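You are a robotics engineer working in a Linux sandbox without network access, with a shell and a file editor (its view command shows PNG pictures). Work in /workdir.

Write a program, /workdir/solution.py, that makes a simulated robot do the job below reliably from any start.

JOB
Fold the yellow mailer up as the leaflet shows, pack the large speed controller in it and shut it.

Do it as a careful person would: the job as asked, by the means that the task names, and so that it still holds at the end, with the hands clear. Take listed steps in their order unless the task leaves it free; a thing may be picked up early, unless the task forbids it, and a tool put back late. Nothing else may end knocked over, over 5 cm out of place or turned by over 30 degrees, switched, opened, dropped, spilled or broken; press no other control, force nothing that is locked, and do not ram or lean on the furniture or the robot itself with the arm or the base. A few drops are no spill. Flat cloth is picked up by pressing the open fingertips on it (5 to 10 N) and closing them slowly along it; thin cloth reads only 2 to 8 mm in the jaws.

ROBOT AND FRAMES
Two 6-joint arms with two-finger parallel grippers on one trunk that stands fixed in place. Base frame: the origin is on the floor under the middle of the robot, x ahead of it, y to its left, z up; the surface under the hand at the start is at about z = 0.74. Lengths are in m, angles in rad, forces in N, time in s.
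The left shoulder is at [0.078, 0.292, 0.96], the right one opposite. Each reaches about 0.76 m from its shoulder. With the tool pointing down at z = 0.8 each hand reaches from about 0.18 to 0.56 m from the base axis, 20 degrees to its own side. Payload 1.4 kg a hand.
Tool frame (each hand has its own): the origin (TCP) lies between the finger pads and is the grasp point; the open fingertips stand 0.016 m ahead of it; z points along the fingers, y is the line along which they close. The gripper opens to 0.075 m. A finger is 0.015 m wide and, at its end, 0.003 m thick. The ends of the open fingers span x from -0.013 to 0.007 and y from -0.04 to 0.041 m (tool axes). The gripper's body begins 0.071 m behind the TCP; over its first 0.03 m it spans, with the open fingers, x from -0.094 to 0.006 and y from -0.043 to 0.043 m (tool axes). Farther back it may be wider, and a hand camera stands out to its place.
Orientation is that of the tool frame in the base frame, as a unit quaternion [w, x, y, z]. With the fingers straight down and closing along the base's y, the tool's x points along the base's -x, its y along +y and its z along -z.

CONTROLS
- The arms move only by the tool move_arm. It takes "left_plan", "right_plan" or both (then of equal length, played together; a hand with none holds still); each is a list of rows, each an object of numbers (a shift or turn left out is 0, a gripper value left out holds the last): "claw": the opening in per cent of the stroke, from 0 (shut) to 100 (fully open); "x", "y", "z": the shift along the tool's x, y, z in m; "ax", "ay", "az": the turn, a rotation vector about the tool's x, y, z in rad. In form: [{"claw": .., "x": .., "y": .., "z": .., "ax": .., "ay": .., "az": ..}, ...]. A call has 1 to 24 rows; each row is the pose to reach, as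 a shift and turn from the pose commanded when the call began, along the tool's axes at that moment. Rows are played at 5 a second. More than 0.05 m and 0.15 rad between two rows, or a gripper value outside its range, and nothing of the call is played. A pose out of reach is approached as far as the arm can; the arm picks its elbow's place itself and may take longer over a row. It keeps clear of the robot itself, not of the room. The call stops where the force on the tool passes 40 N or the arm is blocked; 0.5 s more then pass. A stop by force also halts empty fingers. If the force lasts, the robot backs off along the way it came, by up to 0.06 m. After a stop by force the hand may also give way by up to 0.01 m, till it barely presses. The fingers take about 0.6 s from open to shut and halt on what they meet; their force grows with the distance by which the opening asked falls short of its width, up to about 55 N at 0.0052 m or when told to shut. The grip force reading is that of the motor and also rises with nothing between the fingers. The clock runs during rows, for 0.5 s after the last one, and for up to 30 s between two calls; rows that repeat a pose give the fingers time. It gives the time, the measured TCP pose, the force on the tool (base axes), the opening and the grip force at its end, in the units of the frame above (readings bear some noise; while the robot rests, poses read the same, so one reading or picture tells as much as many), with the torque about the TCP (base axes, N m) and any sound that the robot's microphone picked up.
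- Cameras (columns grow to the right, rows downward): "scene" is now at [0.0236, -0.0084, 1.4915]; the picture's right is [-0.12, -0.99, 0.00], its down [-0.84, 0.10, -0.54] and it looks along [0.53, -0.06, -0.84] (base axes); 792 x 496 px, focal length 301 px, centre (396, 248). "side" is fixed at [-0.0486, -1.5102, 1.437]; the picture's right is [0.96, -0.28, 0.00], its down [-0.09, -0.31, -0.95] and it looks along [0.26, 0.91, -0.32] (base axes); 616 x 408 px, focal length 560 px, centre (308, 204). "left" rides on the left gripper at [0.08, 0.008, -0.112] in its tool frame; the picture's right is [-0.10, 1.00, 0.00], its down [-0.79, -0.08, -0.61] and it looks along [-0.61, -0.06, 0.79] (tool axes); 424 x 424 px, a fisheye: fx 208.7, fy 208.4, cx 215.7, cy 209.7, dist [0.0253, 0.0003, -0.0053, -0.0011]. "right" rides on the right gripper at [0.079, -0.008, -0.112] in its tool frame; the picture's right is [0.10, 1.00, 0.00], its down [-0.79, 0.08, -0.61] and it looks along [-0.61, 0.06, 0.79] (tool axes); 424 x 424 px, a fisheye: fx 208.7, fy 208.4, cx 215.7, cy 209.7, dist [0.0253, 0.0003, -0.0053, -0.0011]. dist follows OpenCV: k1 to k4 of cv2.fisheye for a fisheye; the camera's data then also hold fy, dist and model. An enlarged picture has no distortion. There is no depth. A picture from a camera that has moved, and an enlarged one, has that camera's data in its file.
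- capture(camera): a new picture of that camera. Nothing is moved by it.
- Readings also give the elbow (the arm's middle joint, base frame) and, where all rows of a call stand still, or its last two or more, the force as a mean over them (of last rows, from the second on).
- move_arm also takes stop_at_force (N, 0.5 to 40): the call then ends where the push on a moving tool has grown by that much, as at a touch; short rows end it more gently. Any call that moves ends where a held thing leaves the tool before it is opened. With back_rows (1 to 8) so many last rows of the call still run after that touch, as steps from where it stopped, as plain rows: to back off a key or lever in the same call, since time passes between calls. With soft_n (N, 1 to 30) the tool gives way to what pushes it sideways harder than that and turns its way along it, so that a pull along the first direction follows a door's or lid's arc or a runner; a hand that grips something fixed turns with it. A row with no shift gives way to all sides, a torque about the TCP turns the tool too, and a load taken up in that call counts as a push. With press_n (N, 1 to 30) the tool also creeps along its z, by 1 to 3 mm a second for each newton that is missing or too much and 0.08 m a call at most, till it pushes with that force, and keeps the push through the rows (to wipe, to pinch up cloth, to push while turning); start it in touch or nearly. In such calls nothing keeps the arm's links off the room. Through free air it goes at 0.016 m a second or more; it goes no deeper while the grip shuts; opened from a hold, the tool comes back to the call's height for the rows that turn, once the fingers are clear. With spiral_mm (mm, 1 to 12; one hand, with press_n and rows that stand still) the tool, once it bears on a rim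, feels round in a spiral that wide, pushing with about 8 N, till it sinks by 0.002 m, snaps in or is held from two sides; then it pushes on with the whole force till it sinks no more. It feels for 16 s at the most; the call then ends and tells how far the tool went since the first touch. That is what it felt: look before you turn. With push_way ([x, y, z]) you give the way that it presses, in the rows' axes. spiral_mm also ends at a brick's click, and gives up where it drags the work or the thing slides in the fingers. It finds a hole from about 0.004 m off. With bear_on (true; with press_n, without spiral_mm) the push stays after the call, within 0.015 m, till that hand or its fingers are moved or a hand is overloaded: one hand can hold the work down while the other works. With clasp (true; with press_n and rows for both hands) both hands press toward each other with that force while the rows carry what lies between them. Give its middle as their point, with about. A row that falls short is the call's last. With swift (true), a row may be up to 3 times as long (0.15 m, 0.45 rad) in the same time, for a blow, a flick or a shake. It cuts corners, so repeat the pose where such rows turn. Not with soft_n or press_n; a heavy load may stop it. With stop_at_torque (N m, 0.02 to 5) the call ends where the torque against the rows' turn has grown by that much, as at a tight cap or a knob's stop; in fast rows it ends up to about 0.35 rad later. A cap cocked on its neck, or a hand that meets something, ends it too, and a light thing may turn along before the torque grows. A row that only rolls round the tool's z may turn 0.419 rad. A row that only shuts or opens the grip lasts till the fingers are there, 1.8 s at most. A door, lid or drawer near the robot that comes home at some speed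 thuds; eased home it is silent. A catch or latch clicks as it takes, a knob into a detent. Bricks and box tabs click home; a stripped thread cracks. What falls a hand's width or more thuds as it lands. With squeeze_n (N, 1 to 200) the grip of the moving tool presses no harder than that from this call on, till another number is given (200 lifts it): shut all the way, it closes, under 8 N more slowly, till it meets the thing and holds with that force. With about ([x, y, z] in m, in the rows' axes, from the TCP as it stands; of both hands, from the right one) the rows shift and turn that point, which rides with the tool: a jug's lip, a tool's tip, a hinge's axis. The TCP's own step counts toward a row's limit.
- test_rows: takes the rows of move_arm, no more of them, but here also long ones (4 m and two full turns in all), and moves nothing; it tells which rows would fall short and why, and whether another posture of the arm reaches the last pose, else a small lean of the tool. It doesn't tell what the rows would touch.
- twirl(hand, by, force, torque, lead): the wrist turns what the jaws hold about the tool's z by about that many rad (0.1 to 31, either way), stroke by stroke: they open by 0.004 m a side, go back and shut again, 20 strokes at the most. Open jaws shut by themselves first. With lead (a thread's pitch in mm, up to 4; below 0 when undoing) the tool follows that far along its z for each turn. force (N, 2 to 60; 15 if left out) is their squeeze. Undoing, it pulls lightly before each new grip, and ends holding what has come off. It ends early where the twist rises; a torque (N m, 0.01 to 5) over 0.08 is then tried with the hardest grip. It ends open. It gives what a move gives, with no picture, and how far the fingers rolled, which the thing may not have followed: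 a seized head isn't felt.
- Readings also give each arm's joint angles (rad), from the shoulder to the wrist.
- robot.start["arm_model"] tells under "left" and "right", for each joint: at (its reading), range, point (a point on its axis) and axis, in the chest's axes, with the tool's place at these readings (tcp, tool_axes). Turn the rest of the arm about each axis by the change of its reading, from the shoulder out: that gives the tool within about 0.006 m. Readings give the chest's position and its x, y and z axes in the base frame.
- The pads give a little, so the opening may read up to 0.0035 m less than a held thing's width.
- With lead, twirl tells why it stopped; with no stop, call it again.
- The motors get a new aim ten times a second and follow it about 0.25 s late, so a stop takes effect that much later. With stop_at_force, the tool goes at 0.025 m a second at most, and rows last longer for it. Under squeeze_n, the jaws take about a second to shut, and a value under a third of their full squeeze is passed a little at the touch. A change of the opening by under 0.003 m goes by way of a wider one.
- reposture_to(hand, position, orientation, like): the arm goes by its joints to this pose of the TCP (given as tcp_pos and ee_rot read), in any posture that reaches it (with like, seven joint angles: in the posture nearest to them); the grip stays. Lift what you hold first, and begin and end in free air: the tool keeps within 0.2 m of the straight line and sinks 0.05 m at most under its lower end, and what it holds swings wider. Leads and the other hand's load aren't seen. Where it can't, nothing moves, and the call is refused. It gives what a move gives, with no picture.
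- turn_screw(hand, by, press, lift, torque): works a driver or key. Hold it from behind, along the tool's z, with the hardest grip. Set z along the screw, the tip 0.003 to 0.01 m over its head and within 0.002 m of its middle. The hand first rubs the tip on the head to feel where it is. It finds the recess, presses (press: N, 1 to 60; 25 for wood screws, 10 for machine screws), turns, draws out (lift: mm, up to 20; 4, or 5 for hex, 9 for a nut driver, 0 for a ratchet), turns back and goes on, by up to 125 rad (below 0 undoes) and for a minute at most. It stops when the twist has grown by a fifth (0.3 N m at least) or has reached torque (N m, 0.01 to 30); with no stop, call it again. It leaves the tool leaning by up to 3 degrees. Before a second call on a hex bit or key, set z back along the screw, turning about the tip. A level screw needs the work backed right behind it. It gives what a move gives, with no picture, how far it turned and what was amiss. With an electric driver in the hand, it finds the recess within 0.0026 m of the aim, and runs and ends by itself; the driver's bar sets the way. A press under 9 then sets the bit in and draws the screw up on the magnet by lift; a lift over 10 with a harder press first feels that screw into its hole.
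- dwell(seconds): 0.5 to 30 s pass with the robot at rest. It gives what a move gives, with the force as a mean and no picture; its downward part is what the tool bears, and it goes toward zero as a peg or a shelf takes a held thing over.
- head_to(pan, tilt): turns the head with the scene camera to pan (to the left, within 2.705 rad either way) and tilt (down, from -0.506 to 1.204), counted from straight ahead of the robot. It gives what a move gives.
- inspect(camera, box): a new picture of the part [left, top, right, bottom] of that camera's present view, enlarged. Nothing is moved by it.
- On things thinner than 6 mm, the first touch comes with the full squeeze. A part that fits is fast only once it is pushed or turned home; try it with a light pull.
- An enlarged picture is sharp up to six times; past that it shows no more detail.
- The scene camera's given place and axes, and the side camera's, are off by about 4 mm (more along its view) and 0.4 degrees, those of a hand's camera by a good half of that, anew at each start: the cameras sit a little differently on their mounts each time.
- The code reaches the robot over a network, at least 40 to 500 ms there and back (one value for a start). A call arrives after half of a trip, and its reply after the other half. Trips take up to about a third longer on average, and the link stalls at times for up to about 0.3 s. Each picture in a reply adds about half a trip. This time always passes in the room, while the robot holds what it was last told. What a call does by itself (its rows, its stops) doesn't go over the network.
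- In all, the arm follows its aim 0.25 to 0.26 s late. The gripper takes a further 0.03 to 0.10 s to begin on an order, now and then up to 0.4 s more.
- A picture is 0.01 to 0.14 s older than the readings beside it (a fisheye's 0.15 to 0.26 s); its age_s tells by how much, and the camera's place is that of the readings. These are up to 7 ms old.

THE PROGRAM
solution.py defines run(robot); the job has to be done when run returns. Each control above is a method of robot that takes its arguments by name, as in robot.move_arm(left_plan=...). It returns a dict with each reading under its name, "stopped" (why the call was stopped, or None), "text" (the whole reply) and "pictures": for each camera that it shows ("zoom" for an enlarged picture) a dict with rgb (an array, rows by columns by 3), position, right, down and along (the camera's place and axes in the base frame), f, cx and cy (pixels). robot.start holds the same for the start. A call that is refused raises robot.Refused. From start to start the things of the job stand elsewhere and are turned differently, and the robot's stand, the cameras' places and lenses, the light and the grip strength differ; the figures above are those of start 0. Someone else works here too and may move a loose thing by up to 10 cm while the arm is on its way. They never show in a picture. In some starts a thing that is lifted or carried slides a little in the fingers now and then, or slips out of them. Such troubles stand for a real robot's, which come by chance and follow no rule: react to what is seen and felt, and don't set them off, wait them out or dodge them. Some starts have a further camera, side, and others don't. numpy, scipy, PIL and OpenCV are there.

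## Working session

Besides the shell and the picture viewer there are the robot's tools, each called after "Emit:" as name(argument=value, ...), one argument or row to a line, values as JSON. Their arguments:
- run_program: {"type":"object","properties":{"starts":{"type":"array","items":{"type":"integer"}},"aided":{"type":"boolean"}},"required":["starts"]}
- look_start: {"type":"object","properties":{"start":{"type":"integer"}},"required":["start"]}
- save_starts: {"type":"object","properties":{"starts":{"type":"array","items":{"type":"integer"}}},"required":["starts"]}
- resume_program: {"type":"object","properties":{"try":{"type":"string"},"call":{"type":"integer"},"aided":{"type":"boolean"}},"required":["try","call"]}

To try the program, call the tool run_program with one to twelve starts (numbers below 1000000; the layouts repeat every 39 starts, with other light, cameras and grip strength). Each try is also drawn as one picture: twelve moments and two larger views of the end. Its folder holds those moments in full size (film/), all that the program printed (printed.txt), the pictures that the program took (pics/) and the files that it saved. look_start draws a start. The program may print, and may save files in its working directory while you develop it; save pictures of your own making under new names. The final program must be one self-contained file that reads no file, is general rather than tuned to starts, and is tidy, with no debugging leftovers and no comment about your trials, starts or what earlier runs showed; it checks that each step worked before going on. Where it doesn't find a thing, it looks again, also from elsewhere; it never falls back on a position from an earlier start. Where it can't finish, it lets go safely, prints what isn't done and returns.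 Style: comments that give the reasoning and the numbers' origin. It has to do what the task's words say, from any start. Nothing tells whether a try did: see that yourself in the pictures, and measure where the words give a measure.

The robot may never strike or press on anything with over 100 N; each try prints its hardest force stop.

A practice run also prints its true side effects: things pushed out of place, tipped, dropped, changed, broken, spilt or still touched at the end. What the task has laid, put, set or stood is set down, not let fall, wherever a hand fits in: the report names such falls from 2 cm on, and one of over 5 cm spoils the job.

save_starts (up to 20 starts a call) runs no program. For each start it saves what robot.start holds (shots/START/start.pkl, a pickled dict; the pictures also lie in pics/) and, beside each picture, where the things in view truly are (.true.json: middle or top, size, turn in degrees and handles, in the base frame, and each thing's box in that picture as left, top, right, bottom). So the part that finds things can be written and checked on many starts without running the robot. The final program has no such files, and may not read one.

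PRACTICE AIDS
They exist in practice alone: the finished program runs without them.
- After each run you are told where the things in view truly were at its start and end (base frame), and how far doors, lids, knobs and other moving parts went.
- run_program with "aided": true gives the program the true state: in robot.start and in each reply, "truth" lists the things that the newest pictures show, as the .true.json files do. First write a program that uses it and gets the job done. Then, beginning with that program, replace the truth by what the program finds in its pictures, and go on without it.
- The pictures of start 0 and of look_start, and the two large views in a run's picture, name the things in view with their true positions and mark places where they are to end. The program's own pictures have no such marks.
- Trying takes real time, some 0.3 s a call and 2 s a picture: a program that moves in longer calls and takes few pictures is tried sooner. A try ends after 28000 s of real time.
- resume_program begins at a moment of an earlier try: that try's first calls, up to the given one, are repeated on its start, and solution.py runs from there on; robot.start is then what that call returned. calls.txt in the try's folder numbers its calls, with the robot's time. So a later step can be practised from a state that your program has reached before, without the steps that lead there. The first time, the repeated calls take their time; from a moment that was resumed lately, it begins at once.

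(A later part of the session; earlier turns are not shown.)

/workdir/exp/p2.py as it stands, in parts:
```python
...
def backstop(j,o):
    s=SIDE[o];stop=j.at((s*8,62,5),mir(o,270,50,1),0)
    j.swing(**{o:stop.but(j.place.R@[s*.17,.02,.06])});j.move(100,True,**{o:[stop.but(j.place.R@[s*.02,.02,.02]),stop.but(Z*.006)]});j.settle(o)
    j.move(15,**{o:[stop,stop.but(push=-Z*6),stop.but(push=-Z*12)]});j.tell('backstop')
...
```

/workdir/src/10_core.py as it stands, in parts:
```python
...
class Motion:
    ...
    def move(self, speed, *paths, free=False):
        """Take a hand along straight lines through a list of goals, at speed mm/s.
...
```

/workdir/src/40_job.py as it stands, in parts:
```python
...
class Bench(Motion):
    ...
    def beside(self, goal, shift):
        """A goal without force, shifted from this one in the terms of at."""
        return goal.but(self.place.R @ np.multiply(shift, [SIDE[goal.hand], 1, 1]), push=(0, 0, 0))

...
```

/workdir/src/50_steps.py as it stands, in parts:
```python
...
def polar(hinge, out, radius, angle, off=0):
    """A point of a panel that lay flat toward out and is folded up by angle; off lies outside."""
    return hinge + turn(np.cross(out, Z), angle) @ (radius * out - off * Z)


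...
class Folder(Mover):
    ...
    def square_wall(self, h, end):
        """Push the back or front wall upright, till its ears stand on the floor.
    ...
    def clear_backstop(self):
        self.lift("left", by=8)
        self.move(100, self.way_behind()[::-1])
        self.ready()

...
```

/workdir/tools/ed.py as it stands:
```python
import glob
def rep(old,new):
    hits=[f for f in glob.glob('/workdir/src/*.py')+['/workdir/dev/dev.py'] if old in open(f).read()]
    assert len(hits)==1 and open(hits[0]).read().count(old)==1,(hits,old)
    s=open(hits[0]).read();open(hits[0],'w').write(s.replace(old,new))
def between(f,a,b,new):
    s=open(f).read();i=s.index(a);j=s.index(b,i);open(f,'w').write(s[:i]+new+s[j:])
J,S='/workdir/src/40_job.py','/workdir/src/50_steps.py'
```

View /workdir/runs/107_start135/film.png

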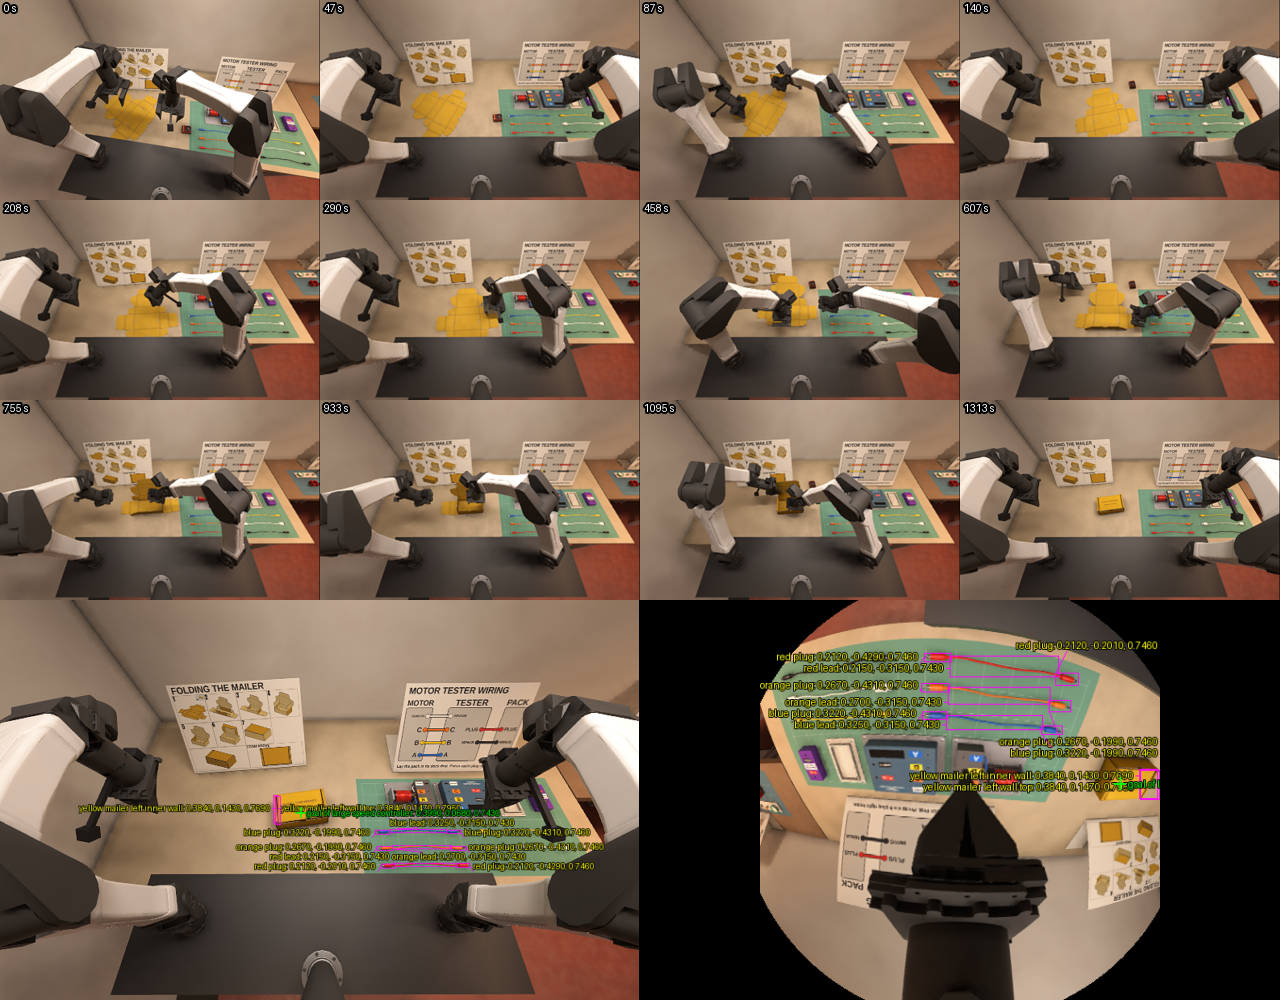

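```bash
cd /workdir && cp -r src old/src_107 && cp solution.py old/solution_107.py && ls runs/107_start135 runs/107_start135/film && for d in runs/107_*; do echo $d $(grep -ci "stop" $d/calls.txt); done; head -5 runs/107_start126/calls.txt | cut -c1-200; ls /workdir /workdir/start0/pics
```

```text
runs/107_start135:
calls.txt
film
film.png
pics
printed.txt
solution.py

runs/107_start135/film:
00_0s.png
01_47s.png
02_87s.png
03_140s.png
04_208s.png
05_290s.png
06_458s.png
07_607s.png
08_755s.png
09_933s.png
10_1095s.png
11_1313s.png
runs/107_start117 0
runs/107_start120 0
runs/107_start123 0
runs/107_start126 0
runs/107_start129 0
runs/107_start132 0
runs/107_start135 0
runs/107_start138 0
runs/107_start141 0
runs/107_start144 0
runs/107_start147 0
runs/107_start150 0
1 2.8 s move_arm
2 4.1 s head_to
3 4.2 s capture
4 4.7 s inspect
5 5.0 s capture
/workdir:
__pycache__
b.sh
d.sh
dev
exp
l.sh
old
pics
r.sh
runs
s.sh
shots
solution.py
src
start0
tables
tools
view

/workdir/start0/pics:
000_left.json
000_left.png
000_right.json
000_right.png
000_scene.json
000_scene.png
000_side.json
000_side.png
```

```bash
cd /workdir && ls runs/107_start135/pics | grep png | tail -4; cat > tools/ends.py <<'E'
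import sys,glob,cv2,numpy as np
T=[]
for d in sorted(glob.glob(f'/workdir/runs/{sys.argv[1]}_*')):
    f=sorted(glob.glob(d+'/pics/*zoom*.png'))[-1]
    im=cv2.imread(f);h,w=im.shape[:2];s=min(h,w)
    im=cv2.resize(im,(320,int(320*h/w)),interpolation=cv2.INTER_AREA)
    t=np.zeros((260,320,3),np.uint8);t[:min(260,len(im))]=im[max(0,(len(im)-260)//2):][:260]
    cv2.putText(t,d.split('start')[-1],(4,18),0,.6,(255,255,255),2);T.append(t)
while len(T)%4: T.append(T[0]*0)
cv2.imwrite('/workdir/view/ends.png',np.vstack([np.hstack(T[i:i+4]) for i in range(0,len(T),4)]))
E
python3 tools/ends.py 107
```

```text
519_zoom.png
540_zoom.png
569_left.png
571_zoom.png
```

View /workdir/view/ends.png

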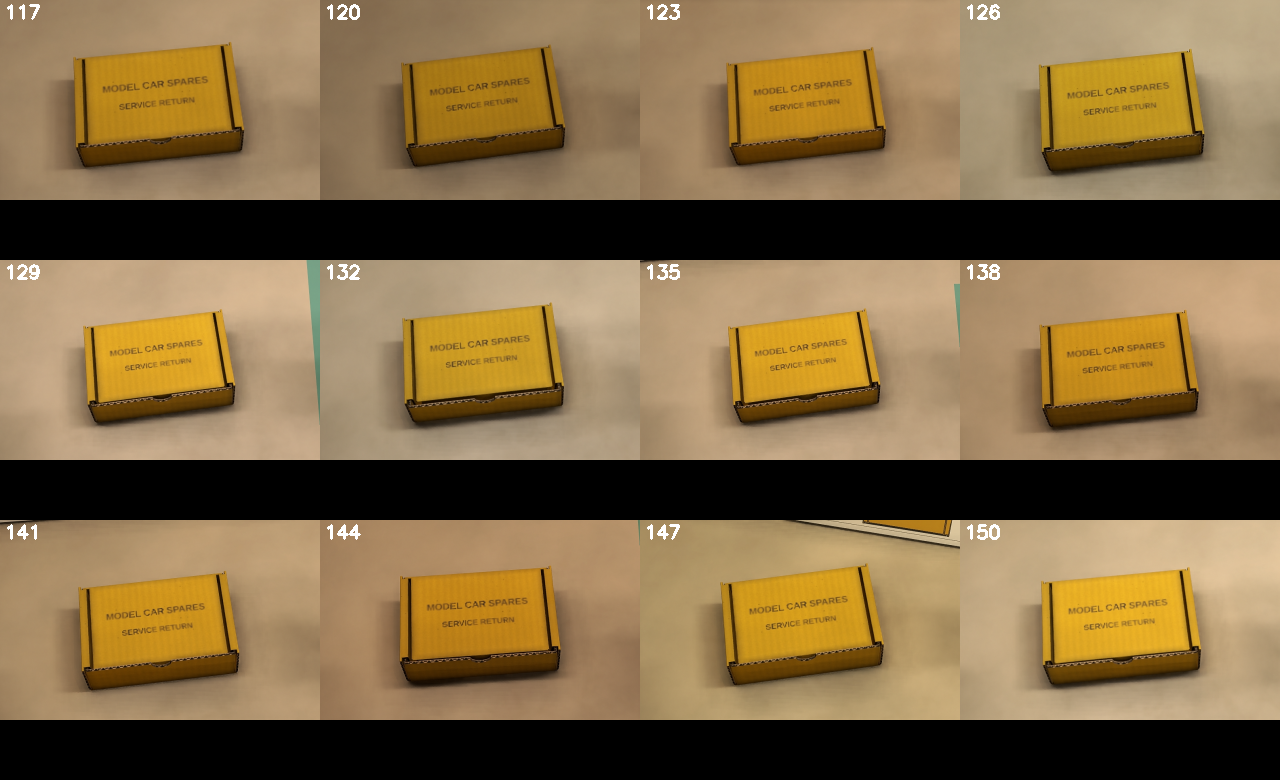

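```bash
cd /workdir && sed -n 90,114p src/50_steps.py && sed -n 496,600p src/50_steps.py && cat s.sh d.sh r.sh
```

```text
    def crease(self, h, hinge, out, R, aim, downward):
        """Press a wall down toward the floor till it is bent to aim, and let it rise.

        A push that is more downward than square to the wall keeps the mailer from sliding, but
        the finger slips on a wall that slopes the way in which the wrist gives.
        """
        def goal(angle, force):
            return self.at(h, polar(hinge, out, 42, angle, 4), R, self.arms[h].gap,
                           force * unit(inward(out, angle) - downward * Z), finger=out)
        for more, force in ((0, 10), (5, 14), (8, 17), (10, 20), (12, 23), (14, 26)):
            self.move(40, goal(aim + more, force))
            along, up = (self.tips(h, finger=out) - hinge) @ np.column_stack([out, Z])
            radius = np.hypot(up, along)
            if np.degrees(np.arctan2(up, along) + 4 / radius) > aim or radius < 22:
                break
        self.move(60, goal(aim + more, 0.8 * force))
        self.wait(4)        # the crease goes on setting for a few seconds
        self.move(50, [goal(angle, part * force)
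                       for angle, part in ((148, 0.5), (138, 0.15), (120, 0), (105, 0))])

    def see_wall(self, end, steepest=96):
        """Measure the front or back wall; creasing it bends its ears outward."""
        ears = [{f"{h} {end} ear": angle for h in HANDS} for angle in range(-51, 1, 3)]
        self.see(angles(end, 0, steepest), ears if self.folds[end] > 70 else [])

        """
        tilt = np.interp(lid + flap, (82, 100, 117, 135, 176), (76, 42, 12, 21, 62))
        edge = polar(on_lid(lid, 99.6), Y, 47.5, 90 + lid + flap)
        p = polar(edge, Y, -17.5, 90 + max(lid + flap, tilt + 8),
                  off + np.interp(lid + flap, (85, 120), (4.5, 3)))
        to_hinge = unit(on_lid(0, 0) - p)
        return self.at("right", p, tilted(tilt, 24), gap,
                       inward_force * to_hinge + closing_force * np.cross(to_hinge, X), finger=-Y)

    def felt_lid(self):
        """The lid's angle, from where the upper finger lies on it."""
        _, y, z = self.tips("right", finger=Y) - on_lid(0, 0)
        return np.degrees(np.arctan2(-y, z - 2))

    def on_top(self, lid, radius=72, gap=50, tilt=0, down=0):
        """The rear finger on the lid, the other in front of the box."""
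        return self.at("right", on_lid(lid, radius, 3), tilted(tilt, 24), gap, -down * Z, finger=Y)

    def tuck(self):
        """Draw the lid down by its flap, and steer the flap's edge inside the front wall."""
        def steer(lid, flap, gap, force, closing=1.4):
            """Go on, and give by how many mm the flap is short of its bend."""
            goal = self.straddle(lid, flap, gap, force, closing)
            self.move(30, goal.but(goal.R @ lead))
            lag = (goal.p - self.arms["right"].pose()[0]) / MM
            if np.linalg.norm(lag) > 20:
                raise Failed("the lid does not come down")
            lead[:] += 0.6 * lag @ goal.R       # card differs in stiffness
            from_hinge = (self.tips("right", finger=-Y) - on_lid(0, 0))[1:]
            return np.hypot(*from_hinge) - np.hypot(*from_hinge + (lag @ self.place.R)[1:])

        def slide_back(mm):
            self.place = Place(*self.place.to_base(mm * Y)[:2], self.place.yaw)
        rest, bent = self.folds["back"] + self.folds["lid"] - 90, self.folds["flap"]
        # The box will slide till it meets the backstop, whose fingertips are then at y = 59.4.
        lead, slack = np.zeros(3), self.tips("left")[1] - 59.4
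        slide_back(min(slack, 0))
        self.swing(self.beside(self.straddle(rest, bent, off=25), (130, 0, 0)))
        self.move(100, [self.straddle(rest, bent, off=off) for off in (25, 10)], free=True)
        self.settle("right", within=2)
        self.move(30, [self.straddle(rest, bent), self.straddle(rest + 2, bent + 10, 48, 1, 0.5)])
        # From 45 degrees on, the upper finger keeps the lid from rising.
        for lid, flap, gap, force in ((7, 72, 48, 2), (12, 86, 48, 2.8), (22, 94, 48, 3.2),
                                      (36, 98, 39, 3.2), (46, 104, 31, 3.2), (53, 108, 29, 3.2)):
            if lid > 45:
                slide_back(max(slack, 0) / 2)
            if flap > bent + 12:
                short = steer(max(lid, min(1.4 * rest + 7, 53)), flap, gap, force)
        # The flap's edge passes the wall's top with the lid at 64 degrees, and is inside it if
        # bent by over 104; a millimetre at the finger makes two degrees.
        for _ in range(3):
            if short > 0.8:
                short = steer(53, 108, 29, 3.2)
        for closing in (2.2, 3, 4, 5):      # the wings rub on the side walls
            if self.felt_lid() < 70:
                steer(73, 106, 29, 3.2, closing)
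        # Tipping the hand upright takes the lower finger off the flap and out of the way.
        self.move(30, [self.on_top(self.felt_lid(), *stage)
                       for stage in ((80, 27, 45, 2), (77, 33, 20, 2), (72, 50, 0, 3))])

    def seen_lid(self):
        """The lid's angle from upright, if that is over 60 degrees.

        From above, a lid that is ajar hides the gap; so a hand's camera looks across the top.
        """
        self.swing(self.at("left", (135, -15, 45), hand(360, 40), STROKE))
        picture = self.hand_picture("left")
        self.ready("left")

        def is_card(lid, x):
            points = self.place.to_base([on_lid(lid, r, 1.5) + x * X for r in range(70, 96, 5)])
            return is_yellow(picture.sample(picture.project(points)[None])).mean() >= 0.5
        # An open lid shows by its near wing; else its far edge is where the card ends.
        if any(is_card(lid, -55) and is_card(lid + 5, -55) for lid in range(0, 51, 5)):
            return None
        return next((lid for lid in range(90, 60, -1) if not is_card(lid, 87)), None)

    def shut(self):
        def step():
            self.plant_backstop()
            if self.folds["lid"] < 68:
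                self.tuck()
            else:               # its flap is in, but it has risen again
                self.swing(self.beside(self.on_top(70), 40 * Z))
            self.move(30, self.on_top(92, 68, 70, -8, 10))
            self.wait(20)       # so long does the lid's crease go on setting
            self.lift("right", by=40)
            self.move(120, self.beside(self.arms["right"].goal, (130, -30, 10)))
            self.clear_backstop()

        def look():
            lid = self.seen_lid()
            if lid:
                self.folds.update(lid=lid, flap=178 - lid)
                self.see()
                self.folds["lid"] = lid
            else:
                self.folds.update(lid=45, flap=60)
                self.see([{"lid": lid, "flap": flap}
                          for lid in range(-6, 59, 4) for flap in range(30, 100, 8)])
        self.ensure("shut the lid", lambda: self.folds["lid"] > 85, step, look, 4)

    def do_job(self):
        self.survey()
        back, front, rest = self.stations()
#!/bin/bash
# s.sh try... : one-line summary of steps with retries and troubles
cd /workdir; for d in runs/$1*/; do python3 - $d <<'P'
import sys,re,itertools
L=open(sys.argv[1]+'log.txt').read().split('\n');o=[];t=''
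for l in L:
    if '>>' in l: o.append((l.split('>> ')[1].replace('the ','').replace('speed controller','ctl').replace(' wall','').replace('mailer ',''),l.split()[0]))
    elif 'TROUBLE' in l or l.startswith(('EXC','DONE')): o.append(('\n   '+l.strip()[:260].replace("'",''),''))
    m=re.search(r'see t(\d+)',l);t=m[1] if m else t
s=''
for k,g in itertools.groupby(o,key=lambda x:x[0]):
    g=list(g)
    if len(g)>1 or not g[0][1]: s+='%s%s; '%(k,' x%d@%s'%(len(g),g[0][1]) if g[0][1] else '')
print(sys.argv[1][5:-1],'t'+t,s)
P
done
#!/bin/bash
# d.sh try from to [grep -v pattern]
cd /workdir; awk -v a=$2 -v b=$3 '$1>=a && $1<=b' $( (ls -d runs/*$1*/; ls -d runs/$1/ 2>/dev/null) | tail -1)detail.txt | grep -v "${4:-press\|ready\|lift\|park}" | sed -E 's/\.[0-9]([],])/\1/g; s/\[ +/[/g; s/ +/ /g; s/ -?0 t0 / /; s/:[0-9]*([0-9][0-9][0-9]) /\1 /; s/ g0//' | cut -c1-170
#!/bin/bash
# r.sh try call [TRUST] : build a solution that goes on with the job from a checkpoint
printf 'RESUME=("%s",%s);TRUST=%s\ndef experiment(j): j.do_job()\n' $1 $2 ${3:-True} | /workdir/b.sh
python3 -c "
import pickle,lzma;C=pickle.loads(lzma.decompress(open('/workdir/runs/$1/cks.pkl','rb').read()));print('ok' if $2 in C else 'NO CHECKPOINT')"
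```

```bash
cd /workdir && cat dev/dev.py | cut -c1-260; ls runs | grep ^106; tail -12 runs/$(ls runs | grep ^106 | head -1)/printed.txt | cut -c1-250
```

```text
# ================= development only
import pickle, json, os, time, traceback
np.set_printoptions(precision=1, suppress=True, linewidth=200)
_LOG=None;SEEN_A={};SEEN_P={};CKS={}
import lzma
def log(*a):
    global _LOG
    if _LOG is None: _LOG=open('log.txt','a')
    print(*[round(float(x),3) if isinstance(x,(float,np.floating)) else x for x in a],file=_LOG,flush=True)
SHORT={'front wall':'F','back wall':'B','lid':'lid','tuck flap':'flap'}
for s_ in('left','right'):
    for a_,b_ in {'outer wall':'O','wall top':'T','inner wall':'I','front ear':'fe','back ear':'be','lid wing':'w'}.items(): SHORT[s_+' '+a_]=s_[0]+b_
class Spy:
    def __init__(s,robot,n=0):
        s.r=robot;s.start=robot.start;s.Refused=robot.Refused;s.n=n;s.truth=robot.start.get('truth');s.clock=0;s.last=None
    def __getattr__(s,name):
        f=getattr(s.r,name)
        def g(**k):
            r=f(**k);s.n+=1
            if r.get('truth'): s.truth=r['truth']
            s.clock=r.get('clock',s.clock)
            if name in('move_arm','dwell'):
                s.last=r
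                ex=[l for l in r['text'].split('\n') if not l.startswith(('clock','left_','right_','chest','head','left joints','right joints'))]
                ex=[e[:200 if 'reach' in e else 45 if 'held thing' in e else 90] for e in ex if not e.startswith('stops so far')]
                if ex: log('  !!',s.n,ex)
            return r
        return g
class Dev(Folder):
    rec=None;options={}
    def __init__(s,robot):
        super().__init__(Spy(robot));s.rec=[]
    def save(s,name=None):
        d={k:v for k,v in vars(s).items() if k not in('robot','rec','table')}
        def plain(o):
            if type(o).__module__==Folder.__module__: return ('__obj__',type(o).__name__,plain(vars(o)))
            if isinstance(o,dict): return {k:plain(v) for k,v in o.items() if k!='rgb'}
            if isinstance(o,list): return [plain(v) for v in o]
            return o
        if s.table and 'table' not in CKS: CKS['table']=plain(s.table)
        CKS[s.robot.n]=pickle.dumps(plain(d))
        if name: log('CHECKPOINT',name,'call',s.robot.n,'t',s.robot.clock)
    @classmethod
    def load(cls,robot,path):
        if isinstance(path,str): n,d=pickle.load(open('/workdir/runs/'+path,'rb'))
        else:
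            import glob;n=path[1];C=pickle.loads(lzma.decompress(open('/workdir/runs/%s/cks.pkl'%path[0],'rb').read()));d=pickle.loads(C[n]);d['table']=C.get('table')
        def back(o):
            if isinstance(o,tuple) and len(o)==3 and isinstance(o[0],str) and o[0]=='__obj__':
                x=object.__new__(globals()[o[1]]);vars(x).update(back(o[2]));return x
            if isinstance(o,dict): return {k:back(v) for k,v in o.items()}
            if isinstance(o,list): return [back(v) for v in o]
            return o
        s=object.__new__(cls);vars(s).update(back(d));s.robot=Spy(robot,n);s.rec=[];s.heard=[];s.carrying=False;s.bad_grasps=0
        for a in s.arms.values():
            if not hasattr(a,'stopped'): a.stopped=False
        return s
    def true(s):
        T={t['name']:t for t in s.robot.truth or []}
        A={SHORT[n[14:]]:t['now'] for n,t in T.items() if 'now' in t and n[14:] in SHORT}
        return T,A
    def more_truth(s,names):
        for n in sorted(names):
            if n not in[LONG[k] for k in s.true()[1]]:
                had=s.robot.truth;u,v=s.scene.project(s.place.to_base(panel_corners(s.folds)[list(PANELS).index(n)].mean(0)))
                s.robot.inspect(camera='scene',box=[int(u-12),int(v-10),int(u+12),int(v+10)]);s.robot.truth=had+s.robot.truth
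    def close_up(s,*a):
        s.robot.pic=super().close_up(*a);return s.robot.pic
    def hand_picture(s,h):
        p=super().hand_picture(h)
        if s.arms[h].gap>20: s.keep('hand',p,place=vars(s.controller),box=vars(s.place),folds=s.folds)
        return p
    def keep(s,kind,pic,**k):
        pickle.dump(dict(pic={**vars(pic),'rgb':pic.rgb.astype('u1')},truth=s.true(),**k),open('%s_%04d.pkl'%(kind,s.robot.n),'wb'))
    def find_blank(s):
        super().find_blank();m=s.true()[0].get('yellow mailer')
        if m: s.offset=s.place.origin[:2]-m['centre'][:2]
        log(s.robot.n,'blank %.3f %.3f %.1f'%(s.place.x,s.place.y,s.place.yaw),s.offset*1000 if m else '');s.save()
    def find_controller(s):
        try: super().find_controller()
        finally: s.keep('ctl',s.robot.pic,place=vars(s.controller) if s.controller else None)
        c=s.true()[0].get('large speed controller');p=s.controller
        log(s.robot.n,'ctl %.3f %.3f %.0f'%(p.x,p.y,p.yaw),(c['centre'],c['yaw'],c['tilt']) if c else '');s.save()
    def lay_out(s,*a):
        if not(RESUME and len(s.arms['right'].sightings)>4): super().lay_out(*a)
    def raise_front(s,st):
        if s.folds['back']<65: super().raise_front(st)
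    def fold_back(s):
        if s.folds['right back ear']<30: super().fold_back()
    def fold_side(s,h):
        if not(RESUME and s.folds['left outer']>80): super().fold_side(h)
    def fold_ears(s,h):
        if s.folds['right outer']<25: super().fold_ears(h)
    def clear_controller(s,*a):
        if not(s.folds['left wing']>80 and s.controller.near(s.place,60,180)): super().clear_controller(*a)
    def pack(s):
        if s.folds['flap']<20: super().pack()
    def shift(s,st):
        s.shifts=getattr(s,'shifts',0)+1 if getattr(s,'run',0)==RESUME else 1;s.run=RESUME
        if RESUME and(s.shifts==1 and s.folds['front']>10 or s.shifts==2 and s.folds['back']>65 or s.folds['right back ear']>30): return
        super().shift(st)
    def survey(s):
        if RESUME: return
        super().survey();s.keep('table',s.scene,place=vars(s.place),ctl=vars(s.controller));log('table %.2f %.2f'%(s.table.near,s.table.right),['%.3f %.3f'%(p.x,p.y) for p in s.stations()])
    def see(s,*ch):
        before=dict(place=vars(s.place),folds=dict(s.folds),choices=ch);err=None
        try: super().see(*ch)
        except Failed as e: err=e
        if s.robot.truth: s.more_truth({k for g in ch if g for k in g[0]})
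        s.keep('see',s.robot.pic,offset=getattr(s,'offset',0),**before);T,A=s.true();m=T.get('yellow mailer');o=''
        if m:
            tp=Place(*(m['centre'][:2]+s.offset),m['yaw']);o='ERR%s %.1f t%s '%(tp.to_own(s.place.origin)[:2],wrap(s.place.yaw-tp.yaw),m['tilt'])+' '.join('%s:%.0f/%.0f'%(k,s.folds[LONG[k]],v) for k,v in A.items() if abs(s.folds[LONG[k]]-v)>3.5)
            if TRUST:
                if err or not s.place.near(tp,2,1): s.place=tp;s.folds=before['folds']
                s.folds.update({LONG[k]:v for k,v in A.items()});err=None
        log(s.robot.n,'see t%.0f %.3f %.3f %.1f'%(s.robot.clock,s.place.x,s.place.y,s.place.yaw),' '.join('%s=%.0f'%(k,s.folds[n]) for k,n in LONG.items() if abs(s.folds[n]-SEEN_F.get(n,0))>2.5),o);SEEN_F.update({n:v for n,v in s.folds.items() if abs(v-SEEN_F.
        if err: raise err
    def ensure(s,what,done,step,look,*a):
        def logged():
            log(s.robot.n,'>>',what);s.save()
            try: step()
            except Exception as e: log('  TROUBLE',[f.name for f in traceback.extract_tb(e.__traceback__)[1:-1]],repr(e)[:70]);raise
        super().ensure(what,done,logged,look,*a)
    def calibrate(s,h,n):
        a=s.arms[h];g=s.at(h,(118,0,6),hand(360,35,-8),place=Place(.34,.065,-90));q=s.reach(g)
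        super().calibrate(h,n);log(s.robot.n,'cal',h,len(a.sightings),'moved',((a.true_pose(q)[0]-g.p)*1000).round(),'res %.1f'%np.abs([A@a.errors-b for A,b in a.sightings] or 0).max())
    def tell(s,label='',only=None):
        s.save();T,A=s.true();m=T.get('yellow mailer');o=''
        if m and s.place: o='m%s %.0f t%s'%(np.round(s.place.to_own(m['centre'])).astype(int).tolist(),m['yaw']-s.place.yaw,m['tilt'])
        tips=' '.join('%s%s'%(h[0].upper(),np.round(s.place.to_own(a.pose()[0]),1).tolist())+'f%s'%np.round(a.force@s.place.R).astype(int).tolist()+('w%.0f g%.0f'%(a.width,s.robot.last[h+'_grasp_force'] if s.robot.last else 0) if a.width>2 else '') for h,a in 
        detail(s.robot.n,label,tips.replace(', ',','),o.replace(', ',','),' '.join(f'{k}={v:.1f}' if abs(v)<5 else f'{k}={v:.0f}' for k,v in sorted(A.items()) if abs(v-SEEN_A.get(k,0))>.8));SEEN_A.update({k:v for k,v in A.items() if abs(v-SEEN_A.get(k,0))>.8})
    def snap(s,label='',cams=('side','scene'),at=(0,20,40),rad=0.15):
        p=s.place.to_base(at);ims=[]
        for c in cams:
            if c in HANDS: im=s.robot.capture(camera=c)['pictures'][c]['rgb']
            else:
                if c=='side' and not hasattr(s,'sidecam'): s.sidecam=Picture(s.robot.capture(camera='side')['pictures']['side'])
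                cam=s.scene if c=='scene' else s.sidecam
                u,v=cam.project(p);r=rad*cam.focal[0]/((p-cam.p)@cam.R[:,2]);W,H=cam.size
                im=s.robot.inspect(camera=c,box=[int(max(0,u-r)),int(max(0,v-r*.66)),int(min(W,u+r)),int(min(H,v+r*.66))])['pictures']['zoom']['rgb']
            ims.append(cv2.resize(np.asarray(im),None,fx=400/im.shape[0],fy=400/im.shape[0],interpolation=cv2.INTER_AREA))
        im=np.ascontiguousarray((255*(np.hstack(ims)[...,::-1]/255.)**.75).astype('u1'));cv2.putText(im,f'{s.robot.n} {label}',(5,25),0,.9,(255,255,0),2)
        cv2.imwrite(f'snap_{s.robot.n:04d}.jpg',im);s.tell('snap '+str(label))
    def follow(s,tracks,*a,**k):
        super().follow(tracks,*a,**k)
        fr=[f for f in traceback.extract_stack()[:-1] if f.name not in('move','swing','follow','work','settle')][-1]
        s.tell('%s:%d'%(fr.name,fr.lineno)+''.join(' lag%s'%np.round((s.arms[h].pose()[0]-s.arms[h].goal.p)@s.place.R*1000).astype(int) for h in tracks)) if s.place else 0
    def seen_lid(s):
        v=super().seen_lid();log(s.robot.n,'seen_lid',v,{k:round(x,1) for k,x in s.true()[1].items() if k in('lid','flap','F','B')});return v
def detail(*a): print(*a,file=open('detail.txt','a'))
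LONG={'F':'front','B':'back','lid':'lid','flap':'flap',**{h[0]+b:h+' '+a for h in HANDS for a,b in{'outer':'O','top':'T','inner':'I','front ear':'fe','back ear':'be','wing':'w'}.items()}};SEEN_F={};TRUST=True
def run(robot):
    j=Dev.load(robot,RESUME) if RESUME else Dev(robot)
    try: experiment(j);log('DONE')
    except Exception as e: log('EXC',[(f.name,f.lineno) for f in traceback.extract_tb(e.__traceback__)[1:]],repr(e)[:200])
    open('cks.pkl','wb').write(lzma.compress(pickle.dumps(CKS),preset=1))
RESUME=None;ANG={};SKIP=[]
def tab(j,h):
    A=j.true()[1];k=h[0]
    if not all(k+c in A for c in 'OTI'): return '?'
    a=np.radians(np.cumsum([A[k+c] for c in 'OTI']));L=np.array([53,6.8,53.1]);r=j.robot.last
    return 'x%.1f z%.1f O%.1f w%.1f g%.0f h%.0f'%(83.3+L@np.cos(a),L@np.sin(a),A[k+'O'],r[h+'_width']*1000,r[h+'_grasp_force'],j.tips(h)[2])+(' CLICK' if 'click' in j.heard else '')
def _grip(s,h,gap,**k):
    Folder.grip(s,h,gap,**k)
    if 2<gap<16: detail(s.robot.n,'GRIP',h[0],gap,tab(s,h))
Dev.grip=_grip
106_start63
106_start71
106_start72
106_start73
106_start78
106_start79
106_start81
106_start83
106_start85
106_start86
106_start87
106_start94
```

```bash
cd /workdir && for d in runs/106_* runs/101_*; do echo -n "${d#runs/}: "; grep -E " F=[0-9]" $d/detail.txt | sed -E 's/^([0-9]+) ([a-z_]+):.* F=([0-9.]+).*/\2 \3/' | awk '{if($2>140)s=1; if(s && $2<100) printf "%s=%s ",substr($1,1,7),$2}' | cut -c1-230; echo; done | grep -v '^$'; grep -n "def plant_backstop" -A32 src/50_steps.py
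```

```text
106_start63: 
106_start71: crease=94 fold=86 poke_ea=82 poke_ea=80 square_=93 square_=87 tuck=84 
106_start72: crease=91 fold=84 poke_ea=78 poke_ea=77 square_=93 square_=84 latch=85 latch=84 square_=92 raise_s=90 tuck=89 
106_start73: crease=93 fold=87 poke_ea=82 square_=93 square_=87 step=86 tuck=83 
106_start78: crease=98 fold=86 poke_ea=81 poke_ea=82 poke_ea=81 square_=93 square_=87 raise_s=86 square_=91 tuck=90 step=89 
106_start79: crease=92 fold=84 poke_ea=80 poke_ea=79 square_=93 square_=84 latch=85 latch=85 square_=91 step=89 
106_start81: crease=93 fold=86 poke_ea=82 poke_ea=80 square_=93 square_=87 raise_s=86 step=85 square_=91 latch=90 step=89 
106_start83: fold=88 poke_ea=81 poke_ea=80 poke_ea=82 poke_ea=82 square_=93 square_=88 raise_s=86 step=85 square_=91 step=89 
106_start85: crease=96 fold=87 poke_ea=82 poke_ea=81 square_=93 square_=87 tuck=85 
106_start86: crease=96 fold=87 poke_ea=82 poke_ea=81 square_=93 square_=87 raise_s=85 step=84 lift=85 square_=91 raise_s=90 step=89 
106_start87: crease=98 fold=87 poke_ea=82 square_=93 square_=88 raise_s=86 press=83 
106_start94: fold=88 poke_ea=82 square_=93 square_=88 tuck=86 
101_start61: crease=94 fold=85 poke_ea=81 poke_ea=80 square_=93 square_=86 step=85 latch=85 square_=91 tuck=90 step=89 
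101_start63: crease=93 fold=86 poke_ea=81 square_=93 square_=86 raise_s=85 square_=93 square_=86 latch=85 square_=91 
101_start69: crease=96 fold=87 poke_ea=82 square_=93 square_=87 raise_s=86 square_=92 step=88 tuck=86 
101_start71: crease=99 fold=87 poke_ea=82 poke_ea=81 square_=93 square_=87 step=86 square_=92 step=87 latch=86 square_=93 square_=87 latch=86 square_=93 square_=87 latch=86 latch=85 
101_start72: fold=87 crease=83 poke_ea=82 poke_ea=83 poke_ea=81 square_=93 square_=88 latch=87 latch=85 latch=83 square_=93 square_=88 latch=87 
101_start73: crease=98 fold=87 fold=89 fold=95 
101_start74: fold=87 slide=86 poke_ea=81 poke_ea=80 poke_ea=82 square_=93 square_=87 raise_s=86 square_=92 step=87 
101_start76: crease=96 fold=86 poke_ea=81 square_=93 square_=87 raise_s=86 square_=92 step=87 square_=90 tuck=89 
101_start77: crease=95 fold=87 crease=85 poke_ea=82 poke_ea=81 square_=93 square_=87 tuck=86 
101_start78: crease=97 fold=87 poke_ea=82 poke_ea=81 square_=93 square_=87 latch=86 square_=93 square_=87 latch=85 square_=93 square_=87 step=86 latch=85 
101_start86: crease=95 fold=87 crease=84 poke_ea=82 square_=93 square_=87 step=86 square_=92 step=88 tuck=86 
101_start95: crease=92 fold=86 poke_ea=80 poke_ea=80 square_=93 square_=86 square_=91 raise_s=90 press=90 tuck=88 
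451:    def plant_backstop(self):
452-        """Stand the left fingers on the table behind the box, which is too light to stay put."""
453-        stop, (far, near) = self.at("left", (8, 61, 5), hand(270, 50, 1)), self.way_behind()
454-        self.swing(far)
455-        self.move(100, [near, stop.but(6 * Z)], free=True)
456-        self.settle("left")
457-        self.move(15, [stop.but(push=-force * Z) for force in (0, 6, 12)])
458-
459-    def clear_backstop(self):
460-        self.lift("left", by=8)
461-        self.move(100, self.way_behind()[::-1])
462-        self.ready()
463-
464-    def fold_flap(self):
465-        """Take the tuck flap between the fingers and turn it forward about its crease.
466-
467-        It is bent no further than the tuck needs, since its spring is what holds the lid shut.
468-        """
469-        def goal(angle, gap, effort=0, radius=7):
470-            crease = (-15, np.interp(angle, (25, 80), (58, 68)), 154)
471-            return self.at("right", polar(crease, Y, radius, 90 + angle), tilted(angle, 38), gap,
472-                           1.5 * effort * (Y - Z))
473-
474-        def step():
475-            self.plant_backstop()
476-            self.swing(self.beside(goal(8, 50), (100, 0, 40)))
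477-            self.move(80, [self.beside(goal(8, 50), (20, 0, 30)), goal(8, 50)], free=True)
478-            self.move(60, [goal(8, gap) for gap in (40, 30, 22, 15, 10, 6)])
479-            self.folds["flap"] = 45
480-            top = max([70] + [a for a in range(74, 87, 4) if self.reach(goal(a, 0)) is not None])
481-            self.move(70, [goal(25, 4.5, 0.5)] + [goal(angle, 4.5, 1) for angle in (40, 55, top)])
482-            self.wait(2)
483-            self.move(70, [goal(55, 6, 0.5), goal(44, 12)])
```

```bash
cd /workdir && grep -n "^def tilted" -A8 src/*.py | cut -d- -f3-; grep -n "^def on_lid" -A6 src/*.py | cut -d- -f3-; grep -h "^def hand" -A12 src/*.py; grep -h "    def at(" -A16 src/*.py; grep -h "    def beside" -A6 src/*.py; grep -h "    def square_" -A22 src/*.py; grep -h "    def lift(" -A14 src/*.py; tail -5 runs/106_start73/log.txt | cut -c1-200; tail -14 runs/106_start73/detail.txt | cut -c1-170
```

```text
src/50_steps.py:35:def tilted(toward_robot, outward):
    """A hand that closes along y, turned about the lid's crease."""
    return turn(X, toward_robot) @ hand(360, outward)


class Folder(Mover):
    """The steps of the leaflet."""

    def pry(self, h, hinge, out, length, bearing, rest=0, top=28, squeeze=15):
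src/50_steps.py:30:def on_lid(lid, radius, off=0):
    """A point of the lid in front of the backstop, with the lid so many degrees from upright."""
    return polar((-15, 51.5, 54.4), Y, radius, 90 + lid, off)


def tilted(toward_robot, outward):
    """A hand that closes along y, turned about the lid's crease."""
def hand(bearing, outward=0, backward=0):
    """A hand's axes in the mailer's frame.

    It points down with its camera toward bearing (degrees from x: 270 is toward the robot, 360
    outward); then its body leans by so many degrees toward x and toward y.  The fingers are
    straight on the camera's side and widen by 94 mm on the other, so that side needs room.
    """
    return rot(np.radians([-backward, outward, 0])) @ turn(Z, bearing) @ np.diag([1.0, -1, -1])


def angles(name, low, high):
    """Choices for one fold, for Bench.see."""
    return [{name: angle} for angle in range(low, high + 1, 3)]
    def at(self, h, p, R, gap=0, push=(0, 0, 0), finger=None, place=None):
        """A goal in the mailer's frame, given as for the right hand and mirrored for the left.

        With finger, p is not between the fingertips but on the one that lies that way.
        """
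        if finger is not None:
            p = p - R[:, 1] * np.sign(R[:, 1] @ finger) * gap / 2
        place, mirror = place or self.place, np.array([SIDE[h], 1, 1])
        R = mirror[:, None] * R * [1, SIDE[h], 1]
        return Goal(h, place.to_base(mirror * p), place.R @ R, gap, place.R @ (mirror * push))

    def tips(self, h, finger=(0, 0, 0)):
        """Where a hand's fingertips are, or one of them, in the terms of at."""
        (p, R), mirror = self.arms[h].pose(), np.array([SIDE[h], 1, 1])
        across = R[:, 1] @ self.place.R * mirror
        return (self.place.to_own(p) * mirror
                + across * np.sign(across @ finger) * self.arms[h].width / 2)
    def beside(self, goal, shift):
        """A goal without force, shifted from this one in the terms of at."""
        return goal.but(self.place.R @ np.multiply(shift, [SIDE[goal.hand], 1, 1]), push=(0, 0, 0))

    def park(self, *hands, aside=0.38):
        """Take the hands out of the scene camera's way; a wall stands just beyond the left one."""
        self.swing(*(Goal(h, [0.28, min(-SIDE[h] * aside, 0.38), 0.98], hand(180, -8))
    def square_wall(self, h, end):
        """Push the back or front wall upright, till its ears stand on the floor.

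        On a wall that leans out by 7 degrees, they stick up too far to roll a side wall over.
        """
        def goal(angle, off, force=0):
            if end == "back":       # by the wing, which is in the way of the wall itself
                return self.at(h, polar((94, 51.5, 1.5), Y, 101 + off, angle, off), hand(360, 45))
            return self.at(h, polar((62, -51.5, 1.5), -Y, 38, angle, off), hand(360, 40, -22),
                           push=force * Y)
        start = goal(self.folds[end], 28)
        self.swing(self.beside(start, (70, 0, 30)))
        self.move(80, start, free=True)
        self.move(40, goal(98 if end == "back" else 94, 4, 2))     # the lid's crease gives, too
        self.wait(2)
        self.move(100, [goal(85, 25), self.beside(goal(85, 25), (70, 0, 30))])
        self.folds[end] = 86

    def raise_side(self, h):
        """Slip a fingertip under the loosened side wall and swing it up; it stays half way."""
        def goal(p, push=(0, 0, 0)):
            return self.at(h, p, hand(270, 45, -19), 45, push, finger=X)
        hinge = (83.3, -27, 1.5)
    def lift(self, *hands, by=50):
        """Ease off, then rise."""
        goals = [self.arms[h].goal for h in hands]
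        self.move(70, *([goal.but(push=goal.push * part) for part in (0.6, 0.3, 0.1, 0)]
                        + [self.beside(goal, by * Z)] for goal in goals))

    def work(self, speed, path, brace=0.6):
        """Move one hand while the other, bearing on the mailer, takes up its sideways push."""
        held = self.arms[OTHER[path[0].hand]].goal
        self.move(speed, path,
                  [held.but(push=[*-brace * goal.push[:2], held.push[2]]) for goal in path])

    def back_off(self):
        """After trouble: set down what is carried, let go, and draw the hands up and aside."""
        self.options = {}
442 see t1112 0.410 0.061 -82.8 flap=45 ERR[-0.3  1.5] 0.2 t0 
442 >> shut the lid
467 seen_lid 89 {}
468 see t1204 0.411 0.067 -82.4 F=81 B=90 lid=92 flap=89 lO=95 rO=82 rfe=89 ERR[-5.9  2.2] -0.4 t0 lO:95/90 rO:82/90
DONE
453 steer:1910 lag[1 1 5] R[-14.5,-12.7,125.6]f[-2,2,3]w39 g0 m[-6,-16,1] 1 t0 flap=103 lid=34
454 steer:1910 lag[2 1 3] R[-13.1,-24.2,106.6]f[-2,0,2]w31 g0 m[-5,-15,1] 1 t0 flap=109 lid=46
455 steer:1910 lag[2 0 0] R[-14.5,-30.5,94.2]f[-1,-3,5]w29 g0 m[-5,-16,1] 1 t0 flap=116 lid=55
456 steer:1910 lag[2 3 3] R[-15.0,-36.7,68.1]f[0,-1,4]w27 g2 m[-5,-16,1] 1 t0 flap=122 lid=73
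457 tuck:1944 lag[ 2  1 -1] R[-13.4,-40.8,76.5]f[4,-4,3]w50 g0 m[-5,-16,1] -0 t0 F=83 flap=98
458 step:1971 lag[2 4 0] R[-12.8,-46.8,59.9]f[3,-4,10]w70 g0 m[-5,-16,1] -0 t0 flap=88 lid=91
460 lift:1102 lag[1 5 4] R[-14.2,-45.7,103.4]f[0,0,-2]w70 g0 m[-5,-16,1] -0 t0 
461 step:1974 lag[-1  2  3] R[113.7,-79.6,112.8]f[-3,4,-1]w70 g0 m[-5,-16,1] -0 t0 
462 lift:1102 lag[-1  0  0] L[-8.8,58.3,12.6]f[0,4,-3] m[-6,-17,1] 1 t0 
463 clear_backstop:1852 lag[-1 -1  0] L[-178.7,73.9,64.8]f[1,-1,-2] m[-6,-17,1] 1 t0 
464 ready:1089 lag[ 1 -1  0] lag[1 2 3] L[-228.7,-30.7,120.4]f[0,4,0] R[230.6,-28.5,123.3]f[-1,4,0] m[-6,-17,1] 1 t0 
465 seen_lid:1952 lag[0 1 0] L[-135.4,-13.6,45.0]f[-2,-3,1]w75 g0 m[-6,-17,1] 1 t0 
467 ready:1089 lag[1 0 0] L[-229.4,-30.5,119.7]f[1,3,0] m[-6,-17,1] 1 t0 
469 park:1084 lag[ 0  0 -1] lag[1 1 1]  m[0,-16,1] 0 t0 
```

```bash
cd /workdir && PYTHONPATH=tools python3 - <<'E'
from ed import *
rep("    def square_wall(self, h, end):","    def square_wall(self, h, end, x=62):")
rep("polar((62, -51.5, 1.5), -Y, 38, angle, off)","polar((x, -51.5, 1.5), -Y, 38, angle, off)")
rep("""            self.move(120, self.beside(self.arms["right"].goal, (130, -30, 10)))
            self.clear_backstop()

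        def look():
            lid =""","""            self.move(120, self.beside(self.arms["right"].goal, (130, -30, 10)))
            # The tuck draws the front wall out a little: push it home, opposite the backstop.
            self.square_wall("right", "front", x=-8)
            self.clear_backstop()

        def look():
            lid =""")
E
python3 tools/dry.py 3 17 22; ./r.sh 106_start73 442 False
```

```text
3 0.30,0.07 0.35,0.07 ctl(0.58,-0.25) s s s s s; 17 0.31,0.07 0.35,0.07 ctl(0.34,-0.16) ctl(0.58,-0.22) s s s s; 22 0.35,0.07 0.37,0.07 ctl(0.58,-0.10) s s s s s; 
lim:park1096 2 [(1, 3), (2, 17)]
lim:set_controller_down1304 1 [(1, 17)]
ok
```

Emit:
resume_program(
  try="106_start73",
  call=442,
  aided=true,
)

```text
start 73: the program ran to its end; ended at 1228 s after 37 calls; force stops 0; side effects: none; picture: runs/108_start73/film.png
truly, at the start (base frame, m): yellow mailer middle [0.444, 0.002, 0.741], turned -110.0 degrees; large speed controller middle [0.657, -0.182, 0.758], turned 132.0 degrees; yellow mailer inside top [0.448, 0.001, 0.743], turned -110.0 degrees; yellow mailer front wall middle [0.372, 0.029, 0.741], turned to 0.0 degrees (shut 90.0, open 0.0); yellow mailer left front ear middle [0.408, 0.125, 0.741], turned to -0.0 degrees (shut 90.0, open 0.0); yellow mailer right front ear middle [0.337, -0.067, 0.741], turned to -0.0 degrees (shut 90.0, open 0.0); yellow mailer right inner wall middle [0.385, -0.156, 0.741], turned to -0.0 degrees (shut 90.0, open 0.0); yellow mailer right wall top middle [0.395, -0.129, 0.741], turned to -0.0 degrees (shut 90.0, open 0.0); yellow mailer right outer wall middle [0.406, -0.101, 0.741], turned to -0.0 degrees (shut 90.0, open 0.0); yellow mailer left outer wall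 middle [0.483, 0.105, 0.741], turned to -0.0 degrees (shut 90.0, open 0.0); yellow mailer left wall top middle [0.493, 0.133, 0.741], turned to -0.0 degrees (shut 90.0, open 0.0); yellow mailer right back ear middle [0.48, -0.12, 0.741], turned to 0.0 degrees (shut 90.0, open 0.0); yellow mailer left inner wall middle [0.503, 0.16, 0.741], turned to -0.0 degrees (shut 90.0, open 0.0); red plug middle [0.362, -0.351, 0.746], turned 0.0 degrees; yellow mailer back wall middle [0.518, -0.025, 0.741], turned to -0.0 degrees (shut 90.0, open 0.0); orange plug middle [0.417, -0.348, 0.746], turned 0.0 degrees
truly, at the end (base frame, m): yellow mailer middle [0.396, 0.065, 0.741], turned -82.0 degrees; large speed controller middle [0.403, 0.065, 0.761], turned 98.0 degrees; yellow mailer inside top [0.4, 0.066, 0.743], turned -82.0 degrees; red plug middle [0.362, -0.351, 0.746], turned 0.0 degrees; red lead middle [0.365, -0.465, 0.743]; orange plug middle [0.417, -0.348, 0.746], turned 0.0 degrees; orange lead middle [0.42, -0.465, 0.743]; blue plug middle [0.472, -0.348, 0.746], turned 0.0 degrees; yellow mailer left wall top middle [0.385, 0.145, 0.795], turned to 85.2 degrees (shut 90.0, open 0.0); red plug middle [0.362, -0.579, 0.746], turned -180.0 degrees; blue lead middle [0.475, -0.465, 0.743]; yellow mailer left front ear middle [0.356, 0.14, 0.767], turned to 89.4 degrees (shut 90.0, open 0.0); yellow mailer left outer wall middle [0.385, 0.148, 0.768], turned to 89.5 degrees (shut 90.0, open 0.0); yellow mailer left inner wall middle [0.386, 0.141, 0.769], turned to 94.0 degrees (shut 90.0, open 0.0); yellow mailer left lid wing middle [0.387, 0.135, 0.773], turned to 94.9 degrees (shut 90.0, open 0.0); orange plug middle [0.417, -0.581, 0.746], turned -180.0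 degrees
truly, parts that move: yellow mailer front wall turns from 90 (shut) to 0 (open) degrees: 0 at the start, 0 to 146.8 on the way, 88.7 at the end; yellow mailer left front ear turns from 90 (shut) to 0 (open) degrees: -0 at the start, -27.9 to 152.5 on the way, 89.4 at the end; yellow mailer right front ear turns from 90 (shut) to 0 (open) degrees: -0 at the start, -27.9 to 149.9 on the way, 89.4 at the end; yellow mailer right inner wall turns from 90 (shut) to 0 (open) degrees: -0 at the start, -0.1 to 109.1 on the way, 93.8 at the end; yellow mailer right wall top turns from 90 (shut) to 0 (open) degrees: -0 at the start, -3.6 to 98.8 on the way, 85.4 at the end; yellow mailer right outer wall turns from 90 (shut) to 0 (open) degrees: -0 at the start, -1.6 to 90.5 on the way, 89.5 at the end; yellow mailer left outer wall turns from 90 (shut) to 0 (open) degrees: -0 at the start, -1.6 to 90.5 on the way, 89.5 at the end; yellow mailer left wall top turns from 90 (shut) to 0 (open) degrees: -0 at the start, -3.2 to 98.3 on the way, 85.2 at the end
```

```bash
cd /workdir && tail -4 runs/108_start73/log.txt | cut -c1-200; tail -14 runs/108_start73/detail.txt | cut -c1-150; cat src/*.py > solution.py && python3 -c "import solution"
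```

```text
445 >> shut the lid
477 seen_lid 90 {}
478 see t1223 0.412 0.061 -82.1 F=87 B=89 lid=91 flap=88 lO=89 lT=86 lI=92 lfe=87 lbe=88 lw=96 rO=86 rT=87 rI=93 rfe=86 rbe=86 rw=94 ERR[-0.5  1.4] -0.1 t0 
DONE
462 tuck:1960 lag[ 1  1 -2] R[-14.0,-40.9,76.8]f[2,-2,3]w50 g0 m[-5,-16,1] 1 t0 flap=99
463 step:1987 lag[2 4 0] R[-13.5,-46.8,60.0]f[2,-4,11]w70 g0 m[-5,-16,1] 1 t0 flap=88 lid=92
465 lift:1114 lag[1 4 3] R[-14.1,-47.2,103.1]f[0,0,-3]w70 g0 m[-5,-16,1] 1 t0 
466 step:1990 lag[-1  2  3] R[114.0,-78.9,113.3]f[-2,5,0]w70 g0 m[-5,-16,1] 1 t0 
467 square_wall:1680 lag[-1  3  4] R[60.9,-80.5,70.5]f[-1,3,-2] m[-5,-16,1] 1 t0 
468 square_wall:1681 lag[0 0 2] R[-7.9,-83.2,38.3]f[3,-2,2] m[-5,-16,1] 1 t0 
469 square_wall:1682 lag[-2 -4  0] R[-10.2,-57.1,39.5]f[2,-7,3] m[-5,-16,1] 1 t0 F=89
471 square_wall:1684 lag[-3  4  3] R[59.5,-76.2,70.5]f[-3,2,-2] m[-5,-16,1] 1 t0 
472 lift:1114 lag[-4  1 -2] L[-12.1,58.4,10.5]f[1,4,-3] m[-5,-17,1] 1 t0 
473 clear_backstop:1868 lag[ 1 -1 -1] L[-177.0,73.8,64.2]f[0,0,-3] m[-5,-17,1] 1 t0 
474 ready:1101 lag[ 1 -1  0] lag[0 1 1] L[-228.8,-30.5,119.9]f[0,3,1] R[229.6,-28.9,121.0]f[-1,-3,-2] m[-5,-17,1] 1 t0 
475 seen_lid:1968 lag[ 0 -1  1] L[-134.7,-16.0,45.5]f[-1,-3,1]w75 g0 m[-5,-17,1] 1 t0 
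477 ready:1101 lag[0 0 1] L[-229.8,-30.4,120.8]f[0,5,0] m[-5,-17,1] 1 t0 
479 park:1096 lag[1 0 1] lag[0 2 1]  m[-6,-15,1] 0 t0 
```

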